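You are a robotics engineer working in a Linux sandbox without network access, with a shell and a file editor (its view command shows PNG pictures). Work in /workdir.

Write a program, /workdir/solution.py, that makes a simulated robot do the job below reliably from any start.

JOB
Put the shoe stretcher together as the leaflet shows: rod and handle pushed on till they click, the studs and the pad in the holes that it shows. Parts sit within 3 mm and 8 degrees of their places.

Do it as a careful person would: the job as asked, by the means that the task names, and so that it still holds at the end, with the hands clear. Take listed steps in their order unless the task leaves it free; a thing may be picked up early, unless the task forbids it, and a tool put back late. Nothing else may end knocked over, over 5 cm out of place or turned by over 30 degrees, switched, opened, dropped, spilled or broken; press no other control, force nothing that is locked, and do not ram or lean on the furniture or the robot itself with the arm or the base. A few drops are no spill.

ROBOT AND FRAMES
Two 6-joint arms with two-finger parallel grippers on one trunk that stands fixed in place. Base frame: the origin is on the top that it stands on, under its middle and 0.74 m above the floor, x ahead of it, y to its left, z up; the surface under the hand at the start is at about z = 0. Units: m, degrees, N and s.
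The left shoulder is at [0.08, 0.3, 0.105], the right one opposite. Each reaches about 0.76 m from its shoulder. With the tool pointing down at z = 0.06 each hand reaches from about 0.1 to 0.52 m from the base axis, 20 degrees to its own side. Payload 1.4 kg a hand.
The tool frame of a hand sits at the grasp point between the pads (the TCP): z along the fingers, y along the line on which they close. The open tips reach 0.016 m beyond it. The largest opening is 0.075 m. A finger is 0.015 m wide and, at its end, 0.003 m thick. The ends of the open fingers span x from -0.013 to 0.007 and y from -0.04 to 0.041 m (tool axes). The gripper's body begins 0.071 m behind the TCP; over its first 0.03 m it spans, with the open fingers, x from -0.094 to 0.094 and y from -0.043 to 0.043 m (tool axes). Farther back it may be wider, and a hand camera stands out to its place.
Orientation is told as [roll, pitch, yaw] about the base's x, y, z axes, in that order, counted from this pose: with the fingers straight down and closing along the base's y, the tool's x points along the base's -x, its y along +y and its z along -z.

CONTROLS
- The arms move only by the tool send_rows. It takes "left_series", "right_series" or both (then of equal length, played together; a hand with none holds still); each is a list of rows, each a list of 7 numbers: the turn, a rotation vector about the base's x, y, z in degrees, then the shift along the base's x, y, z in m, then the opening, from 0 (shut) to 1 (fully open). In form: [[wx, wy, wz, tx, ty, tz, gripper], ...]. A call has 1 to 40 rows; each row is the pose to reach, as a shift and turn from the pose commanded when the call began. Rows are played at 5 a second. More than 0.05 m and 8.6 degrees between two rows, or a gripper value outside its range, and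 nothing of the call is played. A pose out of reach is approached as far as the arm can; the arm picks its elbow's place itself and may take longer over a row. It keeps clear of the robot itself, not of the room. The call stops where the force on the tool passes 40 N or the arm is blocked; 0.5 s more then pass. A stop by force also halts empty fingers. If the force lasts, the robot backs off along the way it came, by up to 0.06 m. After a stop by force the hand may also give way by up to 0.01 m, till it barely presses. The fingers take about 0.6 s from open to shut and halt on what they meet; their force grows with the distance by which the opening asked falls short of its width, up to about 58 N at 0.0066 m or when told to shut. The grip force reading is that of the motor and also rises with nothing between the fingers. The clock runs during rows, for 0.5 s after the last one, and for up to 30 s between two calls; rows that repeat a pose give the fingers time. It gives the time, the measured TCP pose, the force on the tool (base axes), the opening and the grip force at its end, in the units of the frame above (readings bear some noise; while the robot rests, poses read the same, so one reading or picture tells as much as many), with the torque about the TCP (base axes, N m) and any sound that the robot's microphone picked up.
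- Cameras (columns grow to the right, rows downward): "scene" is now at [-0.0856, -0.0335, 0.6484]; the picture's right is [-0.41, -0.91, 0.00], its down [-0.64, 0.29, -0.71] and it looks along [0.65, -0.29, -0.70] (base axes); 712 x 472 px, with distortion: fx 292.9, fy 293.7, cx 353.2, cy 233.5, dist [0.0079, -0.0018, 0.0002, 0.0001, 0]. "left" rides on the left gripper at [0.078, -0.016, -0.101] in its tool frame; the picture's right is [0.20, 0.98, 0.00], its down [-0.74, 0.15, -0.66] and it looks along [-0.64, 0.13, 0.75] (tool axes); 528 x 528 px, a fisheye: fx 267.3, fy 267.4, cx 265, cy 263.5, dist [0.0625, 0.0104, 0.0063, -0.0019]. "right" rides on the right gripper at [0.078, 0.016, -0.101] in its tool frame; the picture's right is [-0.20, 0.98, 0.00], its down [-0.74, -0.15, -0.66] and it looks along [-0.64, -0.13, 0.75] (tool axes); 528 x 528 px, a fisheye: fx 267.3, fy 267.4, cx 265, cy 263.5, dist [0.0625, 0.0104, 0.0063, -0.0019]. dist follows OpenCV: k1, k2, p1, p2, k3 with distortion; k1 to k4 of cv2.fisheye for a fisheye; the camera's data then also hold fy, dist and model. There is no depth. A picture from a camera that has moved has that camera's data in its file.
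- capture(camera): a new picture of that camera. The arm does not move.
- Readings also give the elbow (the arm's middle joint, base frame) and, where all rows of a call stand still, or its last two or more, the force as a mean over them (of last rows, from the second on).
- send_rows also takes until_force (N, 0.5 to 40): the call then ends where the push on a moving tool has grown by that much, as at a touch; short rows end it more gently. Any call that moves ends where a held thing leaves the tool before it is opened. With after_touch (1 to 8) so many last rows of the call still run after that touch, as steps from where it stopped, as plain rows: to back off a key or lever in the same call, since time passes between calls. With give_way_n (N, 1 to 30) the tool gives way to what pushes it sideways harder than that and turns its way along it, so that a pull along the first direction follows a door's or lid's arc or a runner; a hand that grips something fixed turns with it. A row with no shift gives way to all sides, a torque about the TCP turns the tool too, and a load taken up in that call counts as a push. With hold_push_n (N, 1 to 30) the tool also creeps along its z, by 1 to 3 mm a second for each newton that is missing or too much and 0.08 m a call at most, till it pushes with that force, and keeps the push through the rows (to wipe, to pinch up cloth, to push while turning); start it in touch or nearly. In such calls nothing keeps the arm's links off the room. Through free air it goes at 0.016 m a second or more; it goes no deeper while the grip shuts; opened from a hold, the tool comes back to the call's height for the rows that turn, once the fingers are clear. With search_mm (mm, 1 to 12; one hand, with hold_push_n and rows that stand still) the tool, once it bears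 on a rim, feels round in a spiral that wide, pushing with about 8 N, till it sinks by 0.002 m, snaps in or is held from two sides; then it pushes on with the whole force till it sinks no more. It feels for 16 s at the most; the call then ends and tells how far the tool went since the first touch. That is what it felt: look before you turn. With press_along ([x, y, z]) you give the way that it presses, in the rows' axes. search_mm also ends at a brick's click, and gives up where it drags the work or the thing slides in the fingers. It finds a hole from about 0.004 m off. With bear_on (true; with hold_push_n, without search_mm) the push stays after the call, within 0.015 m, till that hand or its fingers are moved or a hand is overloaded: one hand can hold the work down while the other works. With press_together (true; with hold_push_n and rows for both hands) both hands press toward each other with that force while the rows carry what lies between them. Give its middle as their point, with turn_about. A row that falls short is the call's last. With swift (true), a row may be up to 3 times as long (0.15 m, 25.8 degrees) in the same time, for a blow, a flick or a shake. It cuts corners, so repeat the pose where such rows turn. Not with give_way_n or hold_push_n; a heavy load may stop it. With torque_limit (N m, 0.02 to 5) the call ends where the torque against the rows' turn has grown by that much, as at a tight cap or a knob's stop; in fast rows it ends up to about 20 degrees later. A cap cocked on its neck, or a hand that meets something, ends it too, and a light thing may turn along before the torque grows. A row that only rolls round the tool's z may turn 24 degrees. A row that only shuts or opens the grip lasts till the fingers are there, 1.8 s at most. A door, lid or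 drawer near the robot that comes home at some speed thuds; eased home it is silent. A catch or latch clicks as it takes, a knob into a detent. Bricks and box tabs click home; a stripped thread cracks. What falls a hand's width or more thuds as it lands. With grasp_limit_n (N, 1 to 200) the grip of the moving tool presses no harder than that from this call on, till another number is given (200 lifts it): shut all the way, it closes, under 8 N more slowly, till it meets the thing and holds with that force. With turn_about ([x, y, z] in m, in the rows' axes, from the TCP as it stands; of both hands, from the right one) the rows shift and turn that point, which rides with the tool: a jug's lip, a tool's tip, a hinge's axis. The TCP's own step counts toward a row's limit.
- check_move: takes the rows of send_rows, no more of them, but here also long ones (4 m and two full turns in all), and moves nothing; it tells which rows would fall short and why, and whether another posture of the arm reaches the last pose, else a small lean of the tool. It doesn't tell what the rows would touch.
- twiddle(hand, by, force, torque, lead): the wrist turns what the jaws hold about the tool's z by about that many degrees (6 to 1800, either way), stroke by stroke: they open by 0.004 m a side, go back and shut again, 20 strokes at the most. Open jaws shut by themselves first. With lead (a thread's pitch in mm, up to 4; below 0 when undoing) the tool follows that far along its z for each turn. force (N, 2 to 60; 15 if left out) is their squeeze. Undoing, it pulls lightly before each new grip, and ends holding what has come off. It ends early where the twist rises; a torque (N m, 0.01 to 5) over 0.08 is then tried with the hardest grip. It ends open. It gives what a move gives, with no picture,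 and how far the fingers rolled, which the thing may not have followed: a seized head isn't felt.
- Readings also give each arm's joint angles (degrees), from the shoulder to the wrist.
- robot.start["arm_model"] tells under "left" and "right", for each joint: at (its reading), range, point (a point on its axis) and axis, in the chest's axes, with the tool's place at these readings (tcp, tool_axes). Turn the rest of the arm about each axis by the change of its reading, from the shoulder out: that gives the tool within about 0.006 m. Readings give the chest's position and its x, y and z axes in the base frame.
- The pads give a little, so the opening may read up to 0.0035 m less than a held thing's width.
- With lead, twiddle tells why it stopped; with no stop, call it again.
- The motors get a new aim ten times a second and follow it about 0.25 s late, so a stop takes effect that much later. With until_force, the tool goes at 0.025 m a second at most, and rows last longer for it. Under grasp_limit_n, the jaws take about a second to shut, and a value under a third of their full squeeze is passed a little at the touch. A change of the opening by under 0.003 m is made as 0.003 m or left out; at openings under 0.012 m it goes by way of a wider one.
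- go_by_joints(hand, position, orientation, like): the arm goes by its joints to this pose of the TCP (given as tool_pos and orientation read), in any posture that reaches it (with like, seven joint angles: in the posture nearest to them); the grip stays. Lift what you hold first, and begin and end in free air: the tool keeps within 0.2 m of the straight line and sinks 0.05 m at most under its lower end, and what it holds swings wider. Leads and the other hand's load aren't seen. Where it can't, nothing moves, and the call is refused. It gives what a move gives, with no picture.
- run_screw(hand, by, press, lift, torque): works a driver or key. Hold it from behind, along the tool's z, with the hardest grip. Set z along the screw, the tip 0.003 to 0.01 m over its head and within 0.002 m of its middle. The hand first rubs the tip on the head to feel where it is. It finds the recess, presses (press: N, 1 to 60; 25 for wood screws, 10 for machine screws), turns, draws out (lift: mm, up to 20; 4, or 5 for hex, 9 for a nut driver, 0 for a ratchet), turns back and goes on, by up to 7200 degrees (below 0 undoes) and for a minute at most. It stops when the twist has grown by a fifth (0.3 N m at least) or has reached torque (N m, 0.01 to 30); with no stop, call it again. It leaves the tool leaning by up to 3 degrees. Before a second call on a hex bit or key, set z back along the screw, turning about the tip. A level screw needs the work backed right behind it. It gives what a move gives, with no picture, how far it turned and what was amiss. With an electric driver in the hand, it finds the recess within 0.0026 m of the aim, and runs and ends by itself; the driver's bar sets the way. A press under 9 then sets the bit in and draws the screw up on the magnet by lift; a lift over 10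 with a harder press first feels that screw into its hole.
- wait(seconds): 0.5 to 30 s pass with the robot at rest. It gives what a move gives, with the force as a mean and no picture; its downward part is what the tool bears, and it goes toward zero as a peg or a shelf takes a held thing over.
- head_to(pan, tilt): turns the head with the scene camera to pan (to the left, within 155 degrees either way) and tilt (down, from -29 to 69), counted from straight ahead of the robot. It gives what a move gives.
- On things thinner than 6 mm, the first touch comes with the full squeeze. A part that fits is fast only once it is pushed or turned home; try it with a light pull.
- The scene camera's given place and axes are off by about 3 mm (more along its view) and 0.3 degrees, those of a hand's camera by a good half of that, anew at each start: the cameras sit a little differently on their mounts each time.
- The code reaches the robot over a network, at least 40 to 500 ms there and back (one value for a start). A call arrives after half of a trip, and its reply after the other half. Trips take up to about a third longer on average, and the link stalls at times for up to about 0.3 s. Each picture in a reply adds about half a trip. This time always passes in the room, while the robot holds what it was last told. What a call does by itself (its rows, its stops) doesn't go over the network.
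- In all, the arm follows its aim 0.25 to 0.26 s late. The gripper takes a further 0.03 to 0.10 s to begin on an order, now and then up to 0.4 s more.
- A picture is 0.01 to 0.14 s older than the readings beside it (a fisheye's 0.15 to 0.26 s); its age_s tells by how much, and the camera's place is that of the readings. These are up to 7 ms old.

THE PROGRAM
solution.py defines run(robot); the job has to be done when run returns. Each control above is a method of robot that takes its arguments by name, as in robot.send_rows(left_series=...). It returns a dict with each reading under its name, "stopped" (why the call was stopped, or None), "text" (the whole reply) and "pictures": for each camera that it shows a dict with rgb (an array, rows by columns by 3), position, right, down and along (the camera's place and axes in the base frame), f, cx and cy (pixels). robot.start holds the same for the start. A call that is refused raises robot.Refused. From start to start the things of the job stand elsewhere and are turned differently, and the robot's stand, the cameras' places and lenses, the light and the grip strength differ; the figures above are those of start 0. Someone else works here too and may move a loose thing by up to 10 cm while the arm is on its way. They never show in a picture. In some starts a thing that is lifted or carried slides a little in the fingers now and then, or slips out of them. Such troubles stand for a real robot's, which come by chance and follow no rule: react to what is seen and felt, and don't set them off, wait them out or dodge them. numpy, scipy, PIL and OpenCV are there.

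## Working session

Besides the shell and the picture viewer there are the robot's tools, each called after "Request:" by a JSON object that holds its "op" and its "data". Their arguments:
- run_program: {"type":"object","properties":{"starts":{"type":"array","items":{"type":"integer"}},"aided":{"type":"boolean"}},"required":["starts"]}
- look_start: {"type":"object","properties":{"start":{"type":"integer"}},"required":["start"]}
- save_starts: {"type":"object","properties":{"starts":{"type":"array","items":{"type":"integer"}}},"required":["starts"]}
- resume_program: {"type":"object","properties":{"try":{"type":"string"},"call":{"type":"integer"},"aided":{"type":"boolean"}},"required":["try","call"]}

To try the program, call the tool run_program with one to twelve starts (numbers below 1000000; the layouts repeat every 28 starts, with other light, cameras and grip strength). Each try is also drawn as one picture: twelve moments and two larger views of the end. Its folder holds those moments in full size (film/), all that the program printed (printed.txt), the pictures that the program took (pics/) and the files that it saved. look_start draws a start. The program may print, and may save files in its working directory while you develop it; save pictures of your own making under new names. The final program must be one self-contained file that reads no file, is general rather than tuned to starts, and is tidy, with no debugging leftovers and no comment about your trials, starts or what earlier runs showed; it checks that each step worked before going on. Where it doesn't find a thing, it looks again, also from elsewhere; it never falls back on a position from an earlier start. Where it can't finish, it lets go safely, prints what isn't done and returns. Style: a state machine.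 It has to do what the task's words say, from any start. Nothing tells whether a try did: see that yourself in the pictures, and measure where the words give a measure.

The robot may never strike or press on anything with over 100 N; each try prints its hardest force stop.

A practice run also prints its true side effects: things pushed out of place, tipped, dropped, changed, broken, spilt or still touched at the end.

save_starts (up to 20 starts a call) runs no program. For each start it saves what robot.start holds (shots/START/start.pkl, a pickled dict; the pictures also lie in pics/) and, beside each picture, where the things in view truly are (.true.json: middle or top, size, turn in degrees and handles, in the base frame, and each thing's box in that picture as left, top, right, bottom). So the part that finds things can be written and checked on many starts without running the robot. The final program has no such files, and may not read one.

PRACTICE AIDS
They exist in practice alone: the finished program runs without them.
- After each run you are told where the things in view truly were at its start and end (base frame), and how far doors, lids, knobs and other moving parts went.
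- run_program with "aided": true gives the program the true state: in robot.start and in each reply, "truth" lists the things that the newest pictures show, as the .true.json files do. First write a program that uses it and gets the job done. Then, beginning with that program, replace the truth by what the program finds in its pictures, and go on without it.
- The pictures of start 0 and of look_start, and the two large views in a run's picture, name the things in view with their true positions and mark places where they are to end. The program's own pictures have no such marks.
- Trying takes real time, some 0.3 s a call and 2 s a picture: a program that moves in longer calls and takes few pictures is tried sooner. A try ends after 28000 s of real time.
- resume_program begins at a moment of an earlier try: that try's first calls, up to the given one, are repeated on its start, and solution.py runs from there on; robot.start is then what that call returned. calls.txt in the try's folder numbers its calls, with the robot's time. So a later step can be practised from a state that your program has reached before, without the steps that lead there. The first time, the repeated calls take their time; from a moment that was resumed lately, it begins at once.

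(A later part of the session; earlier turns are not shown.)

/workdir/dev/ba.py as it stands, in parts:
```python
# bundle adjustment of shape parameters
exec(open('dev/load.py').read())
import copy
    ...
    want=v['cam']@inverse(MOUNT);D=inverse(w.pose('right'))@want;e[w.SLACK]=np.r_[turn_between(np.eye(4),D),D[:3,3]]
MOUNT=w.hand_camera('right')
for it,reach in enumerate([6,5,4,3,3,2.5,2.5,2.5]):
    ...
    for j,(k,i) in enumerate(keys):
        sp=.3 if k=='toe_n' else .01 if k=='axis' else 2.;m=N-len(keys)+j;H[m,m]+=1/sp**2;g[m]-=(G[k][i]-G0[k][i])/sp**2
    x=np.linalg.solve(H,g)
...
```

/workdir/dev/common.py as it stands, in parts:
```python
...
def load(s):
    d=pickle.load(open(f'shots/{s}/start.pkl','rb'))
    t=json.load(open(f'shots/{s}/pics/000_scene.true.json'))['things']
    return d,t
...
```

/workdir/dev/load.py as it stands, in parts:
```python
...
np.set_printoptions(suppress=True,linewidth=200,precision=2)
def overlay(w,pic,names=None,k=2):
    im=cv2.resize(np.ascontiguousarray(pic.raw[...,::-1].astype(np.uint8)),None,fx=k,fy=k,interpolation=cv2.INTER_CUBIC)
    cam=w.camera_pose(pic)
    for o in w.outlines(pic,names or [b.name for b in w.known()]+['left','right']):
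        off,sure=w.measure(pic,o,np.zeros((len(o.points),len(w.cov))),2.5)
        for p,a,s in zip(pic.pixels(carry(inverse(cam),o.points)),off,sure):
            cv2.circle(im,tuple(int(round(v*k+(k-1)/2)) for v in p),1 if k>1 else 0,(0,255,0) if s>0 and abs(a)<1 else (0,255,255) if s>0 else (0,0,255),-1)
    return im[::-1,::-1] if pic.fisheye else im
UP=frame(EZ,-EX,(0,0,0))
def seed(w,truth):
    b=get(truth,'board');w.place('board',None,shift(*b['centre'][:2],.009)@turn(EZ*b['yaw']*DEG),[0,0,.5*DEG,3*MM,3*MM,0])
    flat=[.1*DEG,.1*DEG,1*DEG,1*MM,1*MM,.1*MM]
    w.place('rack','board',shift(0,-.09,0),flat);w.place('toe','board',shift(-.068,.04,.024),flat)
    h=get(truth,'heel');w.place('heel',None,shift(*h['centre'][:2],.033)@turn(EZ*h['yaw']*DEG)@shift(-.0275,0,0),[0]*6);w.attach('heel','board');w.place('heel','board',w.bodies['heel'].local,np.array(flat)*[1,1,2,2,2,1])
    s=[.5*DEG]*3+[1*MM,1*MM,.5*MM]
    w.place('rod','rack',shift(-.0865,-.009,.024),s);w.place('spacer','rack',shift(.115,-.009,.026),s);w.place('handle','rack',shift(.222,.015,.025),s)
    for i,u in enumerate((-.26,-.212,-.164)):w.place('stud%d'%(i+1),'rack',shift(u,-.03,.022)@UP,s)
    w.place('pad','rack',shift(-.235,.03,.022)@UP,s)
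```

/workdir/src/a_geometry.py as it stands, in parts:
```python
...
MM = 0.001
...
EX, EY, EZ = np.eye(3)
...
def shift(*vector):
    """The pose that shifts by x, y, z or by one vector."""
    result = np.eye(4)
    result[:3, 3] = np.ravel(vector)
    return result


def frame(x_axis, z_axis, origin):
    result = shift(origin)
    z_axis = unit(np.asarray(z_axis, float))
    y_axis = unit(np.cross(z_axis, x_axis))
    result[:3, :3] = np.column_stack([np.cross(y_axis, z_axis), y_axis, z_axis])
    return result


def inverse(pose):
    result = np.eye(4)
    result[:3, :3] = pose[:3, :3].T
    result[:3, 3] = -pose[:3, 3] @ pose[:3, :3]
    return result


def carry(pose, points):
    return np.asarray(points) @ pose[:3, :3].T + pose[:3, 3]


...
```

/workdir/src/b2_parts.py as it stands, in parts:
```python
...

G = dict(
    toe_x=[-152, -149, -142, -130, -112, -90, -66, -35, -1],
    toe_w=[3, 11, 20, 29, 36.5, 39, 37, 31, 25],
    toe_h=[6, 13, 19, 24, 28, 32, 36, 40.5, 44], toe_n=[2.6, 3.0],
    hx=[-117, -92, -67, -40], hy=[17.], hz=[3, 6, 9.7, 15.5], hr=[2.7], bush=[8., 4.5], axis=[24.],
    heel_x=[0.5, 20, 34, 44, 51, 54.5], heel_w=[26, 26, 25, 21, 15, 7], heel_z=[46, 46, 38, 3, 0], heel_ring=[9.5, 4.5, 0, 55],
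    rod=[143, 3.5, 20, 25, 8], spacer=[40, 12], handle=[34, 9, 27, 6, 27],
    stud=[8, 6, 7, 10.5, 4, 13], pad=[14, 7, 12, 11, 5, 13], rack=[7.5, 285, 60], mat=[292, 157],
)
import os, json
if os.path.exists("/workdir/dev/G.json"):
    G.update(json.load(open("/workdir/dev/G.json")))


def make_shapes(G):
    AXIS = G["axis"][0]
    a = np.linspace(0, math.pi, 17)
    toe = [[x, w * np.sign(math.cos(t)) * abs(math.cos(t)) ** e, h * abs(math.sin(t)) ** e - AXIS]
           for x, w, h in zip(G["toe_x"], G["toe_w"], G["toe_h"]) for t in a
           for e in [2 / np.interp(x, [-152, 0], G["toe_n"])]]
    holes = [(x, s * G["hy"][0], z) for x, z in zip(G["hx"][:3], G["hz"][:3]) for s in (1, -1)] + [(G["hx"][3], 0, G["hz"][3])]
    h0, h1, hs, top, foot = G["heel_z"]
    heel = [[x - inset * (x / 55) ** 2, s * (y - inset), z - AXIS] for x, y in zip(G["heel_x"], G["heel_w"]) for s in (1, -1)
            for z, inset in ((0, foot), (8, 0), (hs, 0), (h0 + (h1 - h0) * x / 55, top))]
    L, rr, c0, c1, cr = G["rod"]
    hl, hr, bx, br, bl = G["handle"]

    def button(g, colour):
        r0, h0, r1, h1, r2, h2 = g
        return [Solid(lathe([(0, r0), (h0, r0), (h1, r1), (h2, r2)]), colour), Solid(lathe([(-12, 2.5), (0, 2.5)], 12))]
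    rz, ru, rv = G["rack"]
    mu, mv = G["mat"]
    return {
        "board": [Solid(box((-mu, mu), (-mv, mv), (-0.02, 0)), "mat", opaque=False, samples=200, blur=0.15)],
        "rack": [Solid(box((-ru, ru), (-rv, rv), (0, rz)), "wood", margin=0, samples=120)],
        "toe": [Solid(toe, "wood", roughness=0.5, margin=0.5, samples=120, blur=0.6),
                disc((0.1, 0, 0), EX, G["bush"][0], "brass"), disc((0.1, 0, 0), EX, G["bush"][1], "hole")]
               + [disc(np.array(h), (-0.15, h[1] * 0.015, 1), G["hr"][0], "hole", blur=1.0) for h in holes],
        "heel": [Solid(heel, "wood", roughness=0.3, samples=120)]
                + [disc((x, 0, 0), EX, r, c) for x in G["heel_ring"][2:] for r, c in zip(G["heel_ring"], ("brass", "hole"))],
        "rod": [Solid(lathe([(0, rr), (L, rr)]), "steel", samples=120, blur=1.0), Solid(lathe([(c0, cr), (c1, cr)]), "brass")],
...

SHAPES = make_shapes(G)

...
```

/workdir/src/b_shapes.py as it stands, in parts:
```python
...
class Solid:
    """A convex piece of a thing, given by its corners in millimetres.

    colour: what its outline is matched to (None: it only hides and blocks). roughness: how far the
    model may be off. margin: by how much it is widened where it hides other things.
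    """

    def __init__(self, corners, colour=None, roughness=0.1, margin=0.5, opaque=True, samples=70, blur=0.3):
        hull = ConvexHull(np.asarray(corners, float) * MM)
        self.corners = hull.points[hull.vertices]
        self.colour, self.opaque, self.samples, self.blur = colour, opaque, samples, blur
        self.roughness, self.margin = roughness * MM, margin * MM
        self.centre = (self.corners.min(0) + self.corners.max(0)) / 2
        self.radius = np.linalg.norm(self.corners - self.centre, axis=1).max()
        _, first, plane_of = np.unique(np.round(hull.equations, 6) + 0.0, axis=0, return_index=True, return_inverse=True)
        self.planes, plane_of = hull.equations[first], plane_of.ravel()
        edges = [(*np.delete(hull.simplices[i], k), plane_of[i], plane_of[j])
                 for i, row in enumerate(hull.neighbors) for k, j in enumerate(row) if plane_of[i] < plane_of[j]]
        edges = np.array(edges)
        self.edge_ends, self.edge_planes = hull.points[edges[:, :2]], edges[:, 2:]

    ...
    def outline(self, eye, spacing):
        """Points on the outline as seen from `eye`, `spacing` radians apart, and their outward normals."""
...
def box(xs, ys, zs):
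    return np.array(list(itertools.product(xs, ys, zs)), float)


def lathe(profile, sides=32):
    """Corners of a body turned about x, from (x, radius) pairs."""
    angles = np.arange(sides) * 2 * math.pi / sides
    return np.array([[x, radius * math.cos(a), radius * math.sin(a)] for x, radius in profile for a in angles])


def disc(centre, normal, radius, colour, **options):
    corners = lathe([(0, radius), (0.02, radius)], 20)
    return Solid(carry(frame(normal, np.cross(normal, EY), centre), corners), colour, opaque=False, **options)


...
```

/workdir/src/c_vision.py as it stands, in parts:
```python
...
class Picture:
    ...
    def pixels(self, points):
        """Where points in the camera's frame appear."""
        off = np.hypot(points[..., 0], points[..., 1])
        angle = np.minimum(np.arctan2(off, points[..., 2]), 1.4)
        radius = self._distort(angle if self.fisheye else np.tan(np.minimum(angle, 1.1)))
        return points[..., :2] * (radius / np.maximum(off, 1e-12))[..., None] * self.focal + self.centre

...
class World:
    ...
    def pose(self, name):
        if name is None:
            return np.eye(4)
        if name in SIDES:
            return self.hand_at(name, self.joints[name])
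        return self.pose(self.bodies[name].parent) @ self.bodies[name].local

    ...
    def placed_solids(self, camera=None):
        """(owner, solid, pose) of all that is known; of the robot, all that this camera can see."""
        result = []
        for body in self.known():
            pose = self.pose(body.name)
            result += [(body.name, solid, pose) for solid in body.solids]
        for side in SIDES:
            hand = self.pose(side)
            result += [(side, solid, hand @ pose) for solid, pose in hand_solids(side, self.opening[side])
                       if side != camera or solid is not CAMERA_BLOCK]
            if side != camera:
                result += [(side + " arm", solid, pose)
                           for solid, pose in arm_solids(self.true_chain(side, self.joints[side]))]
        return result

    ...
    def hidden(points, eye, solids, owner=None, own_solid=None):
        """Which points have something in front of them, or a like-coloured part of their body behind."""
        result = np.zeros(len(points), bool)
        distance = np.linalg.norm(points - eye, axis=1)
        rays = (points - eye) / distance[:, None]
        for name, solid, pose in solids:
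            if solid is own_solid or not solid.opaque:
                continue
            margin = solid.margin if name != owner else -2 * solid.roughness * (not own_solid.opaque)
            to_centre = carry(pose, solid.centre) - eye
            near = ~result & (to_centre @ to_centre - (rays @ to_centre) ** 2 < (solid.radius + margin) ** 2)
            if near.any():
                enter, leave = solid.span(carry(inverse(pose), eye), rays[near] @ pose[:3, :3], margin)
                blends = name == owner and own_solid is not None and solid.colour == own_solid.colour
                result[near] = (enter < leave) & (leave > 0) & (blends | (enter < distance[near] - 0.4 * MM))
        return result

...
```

View /workdir/v/a.png

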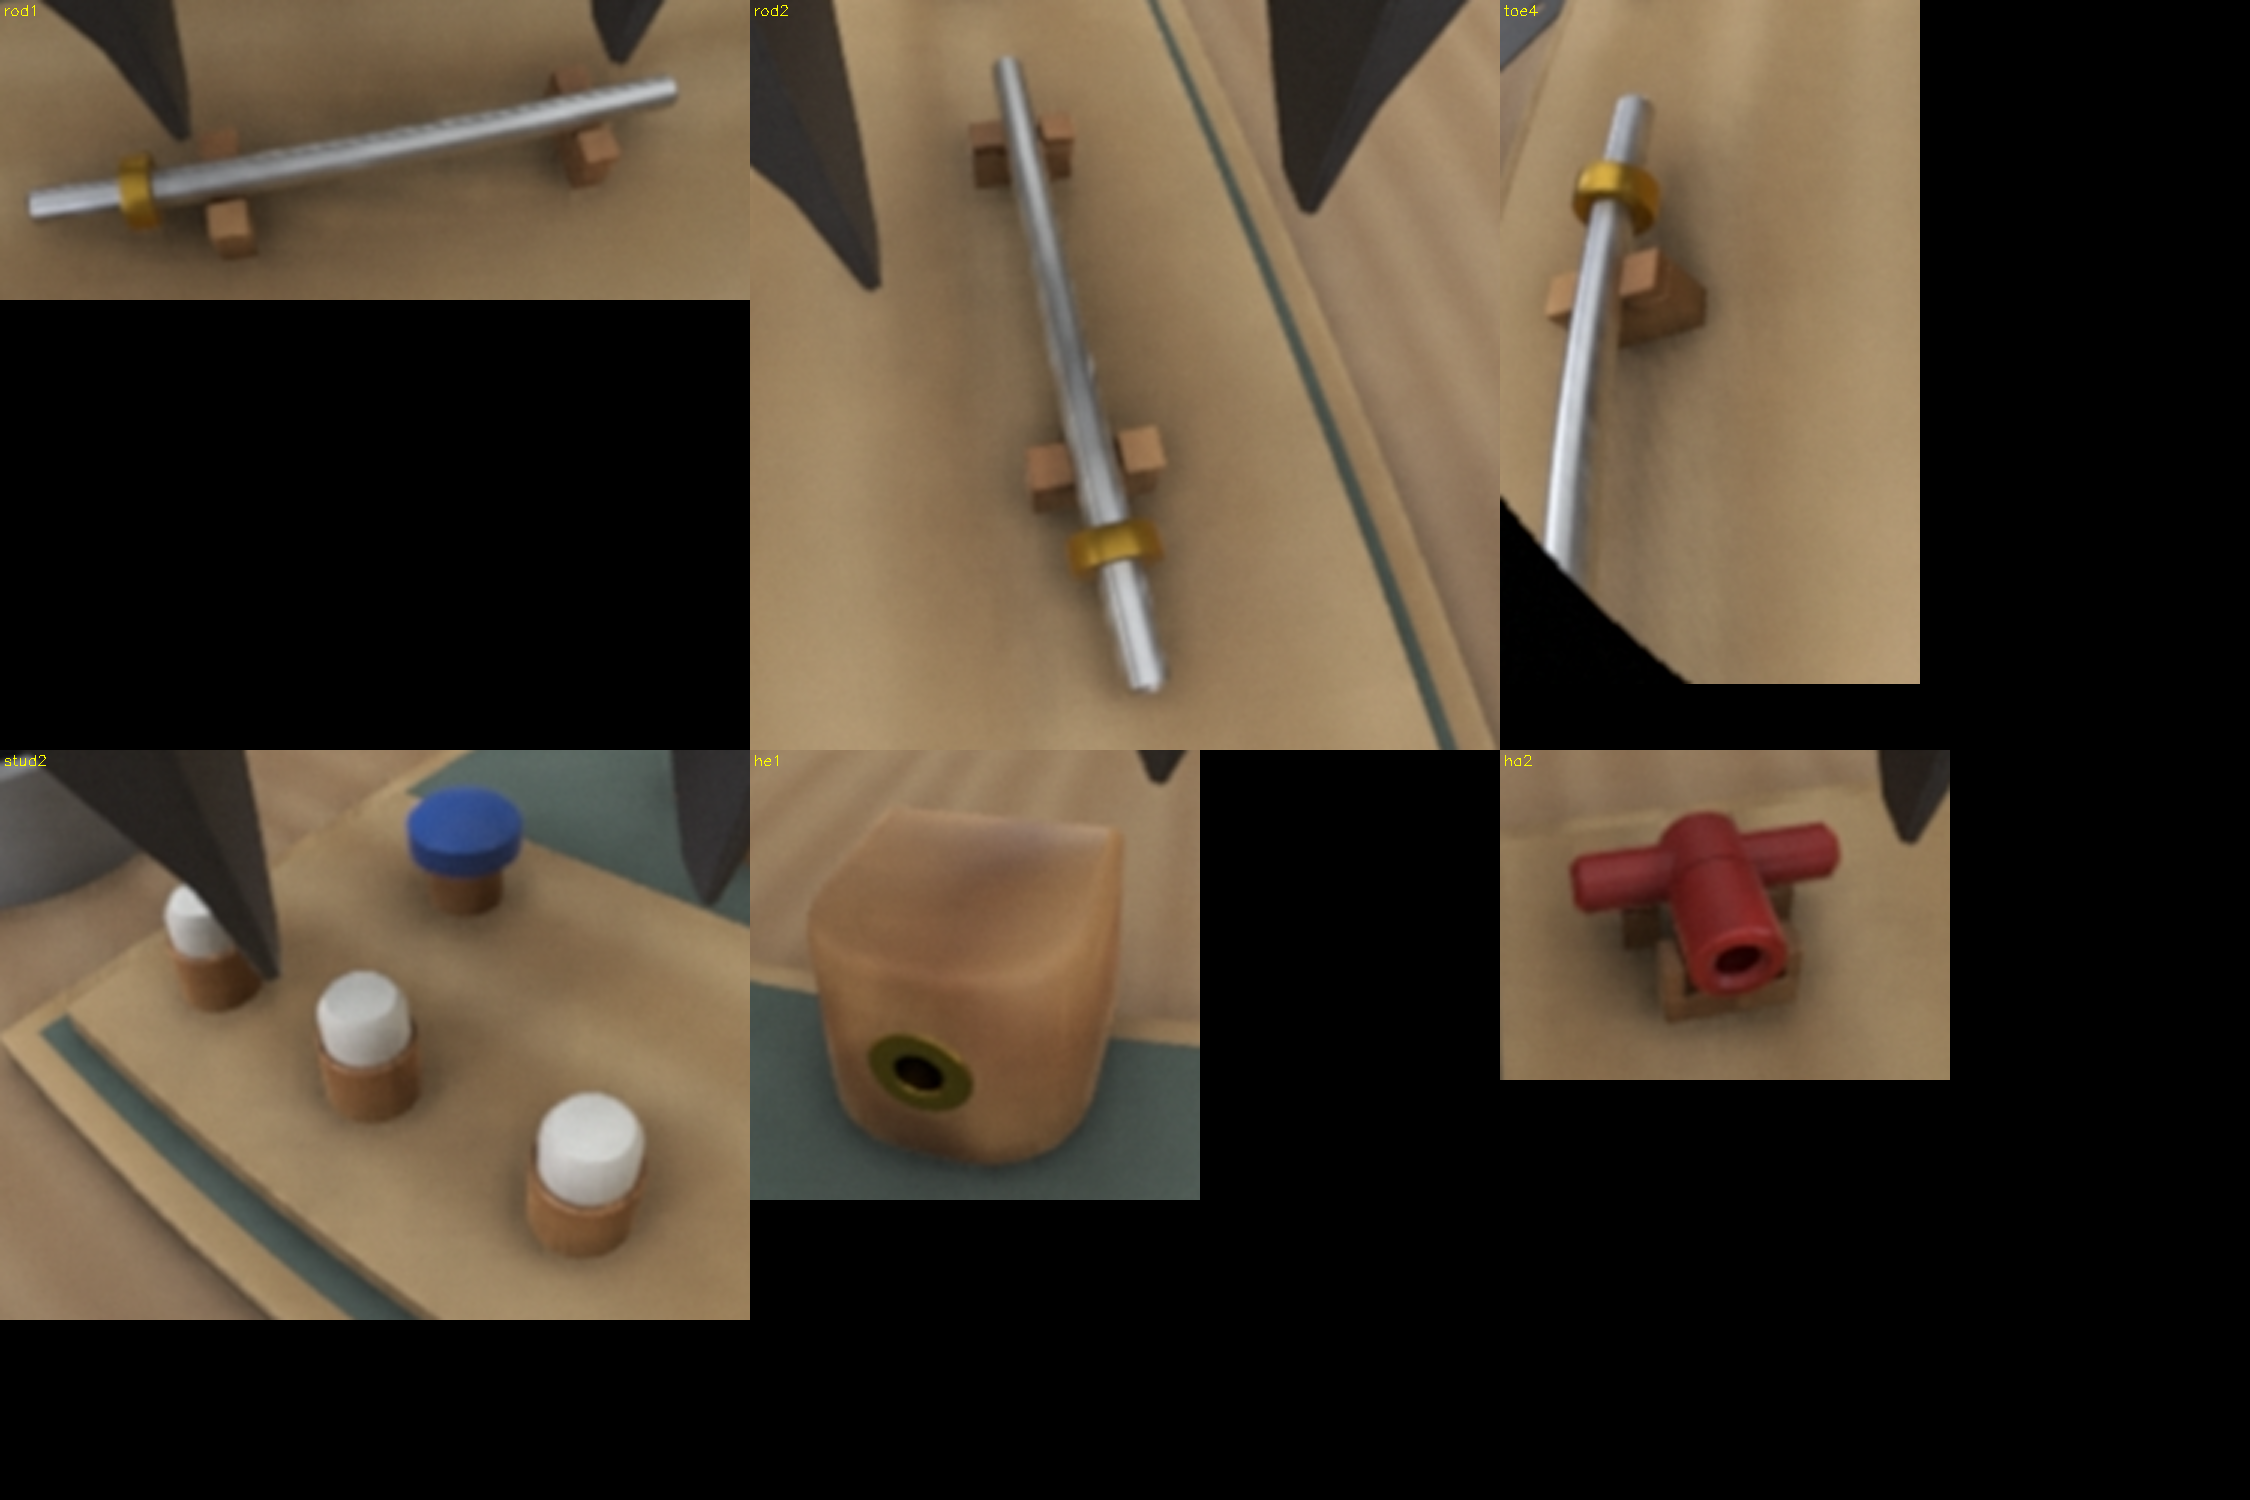

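```bash
cd /workdir; python - <<'E'
s=open('src/b2_parts.py').read()
a=s.index('G = dict(');b=s.index('SHAPES = make_shapes(G)')
s=s[:a]+'''G = dict(
    toe_x=[-152, -149, -142, -130, -112, -90, -66, -35, -1],
    toe_w=[2.6, 11.4, 19.8, 28, 35, 38.8, 39, 32, 25.8],
    toe_h=[8.4, 15.4, 20.8, 25, 27.5, 30, 34.5, 41, 44], toe_n=[3.4, 3.9],
    hx=[-116, -91, -66, -39], hy=[17.], hz=[2.5, 5.5, 9.7, 15.5], hr=[2.5], bush=[8.9, 4.], axis=[24.],
    heel_x=[0.5, 20, 34, 44, 51, 54], heel_w=[26, 26, 26, 23, 17, 8], heel_z=[46, 46, 39, 3, 1.5], heel_ring=[9, 4, 0, 54.5],
    rod=[143, 4, 20, 26, 8], band=[2.4, 3.2, 0.5], spacer=[40, 12], handle=[33.5, 9, 26.5, 6, 27], hbore=[4.2], sbore=[4.5],
    stud=[8, 7, 7, 10, 3.1, 11.4], pad=[14, 7.5, 11, 10.3, 5, 11.8], rack=[7.5, 285, 60], mat=[292, 157],
)
import os, json
if os.path.exists("/workdir/dev/G.json"):
    G.update(json.load(open("/workdir/dev/G.json")))

POSTS = [(-260.5, -30, 9), (-212.5, -30, 9), (-164.5, -30, 9), (-235.5, 30, 9)]
CRADLES = [(-52, -9.3, 4, 12.5, 24), (41, -9.3, 4, 12.5, 24), (125, -9.2, 4, 16, 19), (146, -9.2, 4, 16, 19), (229, 15, 4, 13, 20), (244, 15, 4, 13, 17)]


def make_shapes(G):
    AXIS = G["axis"][0]
    a = np.linspace(0, math.pi, 17)
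    toe = [[[x, w * np.sign(math.cos(t)) * abs(math.cos(t)) ** e, h * abs(math.sin(t)) ** e - AXIS] for t in a]
           for x, w, h in zip(G["toe_x"], G["toe_w"], G["toe_h"]) for e in [2 / np.interp(x, [-152, 0], G["toe_n"])]]
    holes = [(x, s * G["hy"][0], z) for x, z in zip(G["hx"][:3], G["hz"][:3]) for s in (1, -1)] + [(G["hx"][3], 0, G["hz"][3])]
    h0, h1, hs, top, foot = G["heel_z"]
    heel = [[x - inset * (x / 55) ** 2, s * (y - inset), z - AXIS] for x, y in zip(G["heel_x"], G["heel_w"]) for s in (1, -1)
            for z, inset in ((0, foot), (8, 0), (hs, 0), (h0 + (h1 - h0) * x / 55, top))]
    L, rr, c0, c1, cr = G["rod"]
    hl, hr, bx, br, bl = G["handle"]
    bw, bt, bb = G["band"]
    band = [[x, bw * math.sin(t), (bt - bb) / 2 + (bt + bb) / 2 * math.cos(t)] for x in (0, L) for t in np.arange(16) * math.pi / 8]

    def button(g, colour):
        r0, h0, r1, h1, r2, h2 = g
        return [Solid(lathe([(0, r0), (h0, r0), (h1, r1), (h2, r2)]), colour), Solid(lathe([(-13, 2.3), (0, 2.3)], 12))]
    rz, ru, rv = G["rack"]
    mu, mv = G["mat"]
    return {
        "board": [Solid(box((-mu, mu), (-mv, mv), (-0.02, 0)), "mat", opaque=False, samples=200, blur=0.15)],
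        "rack": [Solid(box((-ru, ru), (-rv, rv), (0, rz)), "wood", margin=0, samples=120)]
                + [Solid(carry(frame(EZ, EX, (x, y, 0)), lathe([(7, r), (23.3, r)], 12)), margin=0) for x, y, r in POSTS]
                + [Solid(box((x - dx, x + dx), (y + s * dy, y + s * (dy - 7)), (7, z)), margin=0.5) for x, y, dx, dy, z in CRADLES for s in (1, -1)],
        "toe": [Solid(np.vstack(toe[:6]), "wood", roughness=0.4, samples=70, blur=0.4), Solid(np.vstack(toe[5:]), "wood", roughness=0.4, samples=70, blur=0.4),
                disc((0.1, 0, 0), EX, G["bush"][0], "brass"), disc((0.1, 0, 0), EX, G["bush"][1], "hole")]
               + [disc(np.array(h), (-0.15, h[1] * 0.005, 1), G["hr"][0], "hole", blur=1.0) for h in holes],
        "heel": [Solid(heel, "wood", roughness=0.3, samples=120)]
                + [disc((x, 0, 0), EX, r, c) for x in G["heel_ring"][2:] for r, c in zip(G["heel_ring"], ("brass", "hole"))],
        "rod": [Solid(band, "steel", roughness=0.3, samples=120, blur=1.0, upright=True), Solid(lathe([(c0, cr), (c1, cr)]), "brass"),
                Solid(lathe([(0, rr), (L, rr)], 12))],
        "spacer": [Solid(lathe([(0, G["spacer"][1]), (G["spacer"][0], G["spacer"][1])]), "black")],
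        "handle": [Solid(lathe([(0, hr), (hl, hr)]), "red"),
                   Solid(carry(frame(EY, EZ, (bx, 0, 0)), lathe([(-bl, br - 1), (1 - bl, br), (bl - 1, br), (bl, br - 1)], 20)), "red")],
        "stud1": button(G["stud"], "white"), "stud2": button(G["stud"], "white"), "stud3": button(G["stud"], "white"),
        "pad": button(G["pad"], "blue"),
    }


'''+s[b:]
open('src/b2_parts.py','w').write(s)
s=open('src/b_shapes.py').read()
s=s.replace('''margin: by how much it is widened where it hides other things.
''','''margin: by how much it is widened where it hides other things. upright: it is
    the bright band on a mirroring rod, which stays on top however the rod is rolled.
''').replace("samples=70, blur=0.3):","samples=70, blur=0.3,\n                 upright=False):").replace("        self.roughness, self.margin = roughness * MM, margin * MM","        self.roughness, self.margin, self.upright = roughness * MM, margin * MM, upright")
s=s.replace("\n#SHAPES","")
open('src/b_shapes.py','w').write(s)
s=open('src/a_geometry.py').read()
s=s.replace('''def inverse(pose):''','''def righted(pose, up=EZ):
    """The pose rolled about its x axis till its z axis is nearest to `up`."""
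    return frame(pose[:3, 0], np.cross(pose[:3, 0], np.cross(up + 1e-6 * pose[:3, 2], pose[:3, 0])), pose[:3, 3])


def inverse(pose):''')
open('src/a_geometry.py','w').write(s)
s=open('src/c_vision.py').read()
s=s.replace("result += [(body.name, solid, pose) for solid in body.solids]","result += [(body.name, solid, righted(pose) if solid.upright else pose) for solid in body.solids]")
s=s.replace('''            if solid is own_solid or not solid.opaque:
                continue
            margin = solid.margin if name != owner else -2 * solid.roughness * (not own_solid.opaque)
''','''            if solid is own_solid or not solid.opaque or (name == owner and solid.colour is None):
                continue
            margin = solid.margin if name != owner else -3 * solid.roughness * (not own_solid.opaque)
''')
s=s.replace("blends = name == owner and own_solid is not None and solid.colour == own_solid.colour","blends = name == owner and solid.colour == own_solid.colour")
open('src/c_vision.py','w').write(s)
s=open('dev/load.py').read()
s=s.replace("    return im[::-1,::-1] if pic.fisheye else im","""    for n,so,P in w.placed_solids(pic.camera):
        if so.colour is None and n in show:
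            for p in pic.pixels(carry(inverse(cam)@P,so.outline(carry(inverse(P),cam[:3,3]),.008)[0])):cv2.circle(im,tuple(int(round(v*k+(k-1)/2)) for v in p),0,(255,0,255),-1)
    return im[::-1,::-1] if pic.fisheye else im""").replace("names=None,k=2","names=None,k=2,show=('rack',)")
s=s.replace("shift(-.068,.04,.024)","shift(-.069,.0405,.024)").replace("-.03,.022)","-.03,.0235)").replace(",.03,.022)",",.03,.0235)")
open('dev/load.py','w').write(s)
s=open('dev/ba.py').read()
s=s.replace("sp=.3 if k=='toe_n' else .01 if k=='axis' else 2.","sp=.3 if k=='toe_n' else .01 if (k,i) in FIX else 2.").replace("MOUNT=w.hand","FIX=[('axis',0),('rack',1),('rack',2),('rod',0),('rod',1)]\nMOUNT=w.hand")
open('dev/ba.py','w').write(s)
E
time python dev/ba.py toe1 toe4 sp1 rod1 ha2 stud2
```

```text
('board', 0) 3019 0.89 -0.01 0.12
('rack', 0) 1537 0.81 -0.13 0.49
('toe', 0) 336 1.00 -0.00 0.16
('toe', 1) 560 0.98 -0.01 0.32
('toe', 2) 112 0.72 0.18 0.90
('toe', 3) 48 0.73 0.22 0.80
('toe', 4) 30 0.77 -0.03 0.14
('toe', 5) 38 0.89 0.09 0.16
('toe', 6) 28 0.79 0.01 0.27
('toe', 7) 40 1.00 -0.01 0.27
('toe', 8) 25 0.80 -0.07 0.17
('toe', 9) 38 1.00 -0.02 0.27
('toe', 10) 38 1.00 0.01 0.31
('heel', 0) 657 0.45 -0.03 0.45
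('heel', 3) 195 0.89 -0.08 0.65
('heel', 4) 91 0.85 0.19 0.69
('rod', 0) 772 0.94 -0.07 0.78
('rod', 1) 223 0.84 -0.08 0.48
('spacer', 0) 324 0.88 0.09 0.55
('handle', 0) 241 1.00 0.02 0.46
('handle', 1) 263 0.95 0.03 0.45
('stud3', 0) 212 0.89 -0.00 0.28
('pad', 0) 238 0.99 -0.01 0.24
('stud1', 0) 113 0.82 0.02 0.33
('stud2', 0) 155 0.85 -0.00 0.40
toe_x [-151.28, -149.0, -142.0, -130.0, -112.0, -90.0, -66.0, -35.0, -0.96]
toe_w [2.37, 11.1, 19.57, 27.76, 34.94, 38.58, 38.91, 32.09, 25.66]
toe_h [9.7, 15.29, 20.67, 25.12, 28.19, 30.96, 34.02, 40.95, 44.02]
toe_n [3.67, 4.04]
hx [-116.17, -91.13, -66.11, -39.02]
hy [16.96]
hz [2.25, 5.69, 9.39, 15.01]
hr [2.3]
bush [8.89, 4.0]
axis [24.0]
heel_x [0.51, 20.0, 34.0, 44.0, 51.0, 53.53]
heel_w [25.99, 26.0, 26.95, 23.14, 16.87, 7.89]
heel_z [45.99, 45.95, 39.03, 3.13, 1.54]
heel_ring [8.95, 4.0, 0.0, 53.74]
rod [143.0, 4.0, 20.54, 26.37, 7.73]
band [2.34, 3.15, -1.24]
spacer [39.7, 11.66]
handle [32.8, 8.87, 25.89, 5.72, 26.35]
hbore [4.2]
sbore [4.5]
stud [7.97, 6.21, 6.93, 9.18, 2.94, 10.94]
pad [13.74, 7.32, 10.87, 10.21, 5.0, 11.8]
rack [7.27, 285.01, 59.98]
mat [292.19, 156.91]
board [0. 0. 0.] [0. 0. 0.]
rack [ -0.08 -89.79   0.14] [-0.08  0.02  0.02]
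toe [-69.26  40.4   24.09] [ 0.18 -0.04  0.07]
heel [305.9   90.93  23.9 ] [ -0.09   0.03 178.02]
rod [-85.86 -99.05  23.06] [-0.07  0.18  0.05]
spacer [115.18 -98.95  26.15] [-0.11  0.51  0.14]
handle [222.36 -74.88  25.18] [ 0.04  0.74 -0.02]
stud1 [-260.63 -120.18   23.79] [  0.03 -89.97  -0.04]
stud2 [-212.59 -120.06   23.65] [ -0.08 -90.1   -0.32]
stud3 [-164.5  -119.99   23.62] [  0.47 -90.03   0.38]
pad [-235.55  -59.86   23.4 ] [ -0.22 -89.95  -0.09]
real	0m13.238s
user	0m24.089s
sys	0m0.402s
```

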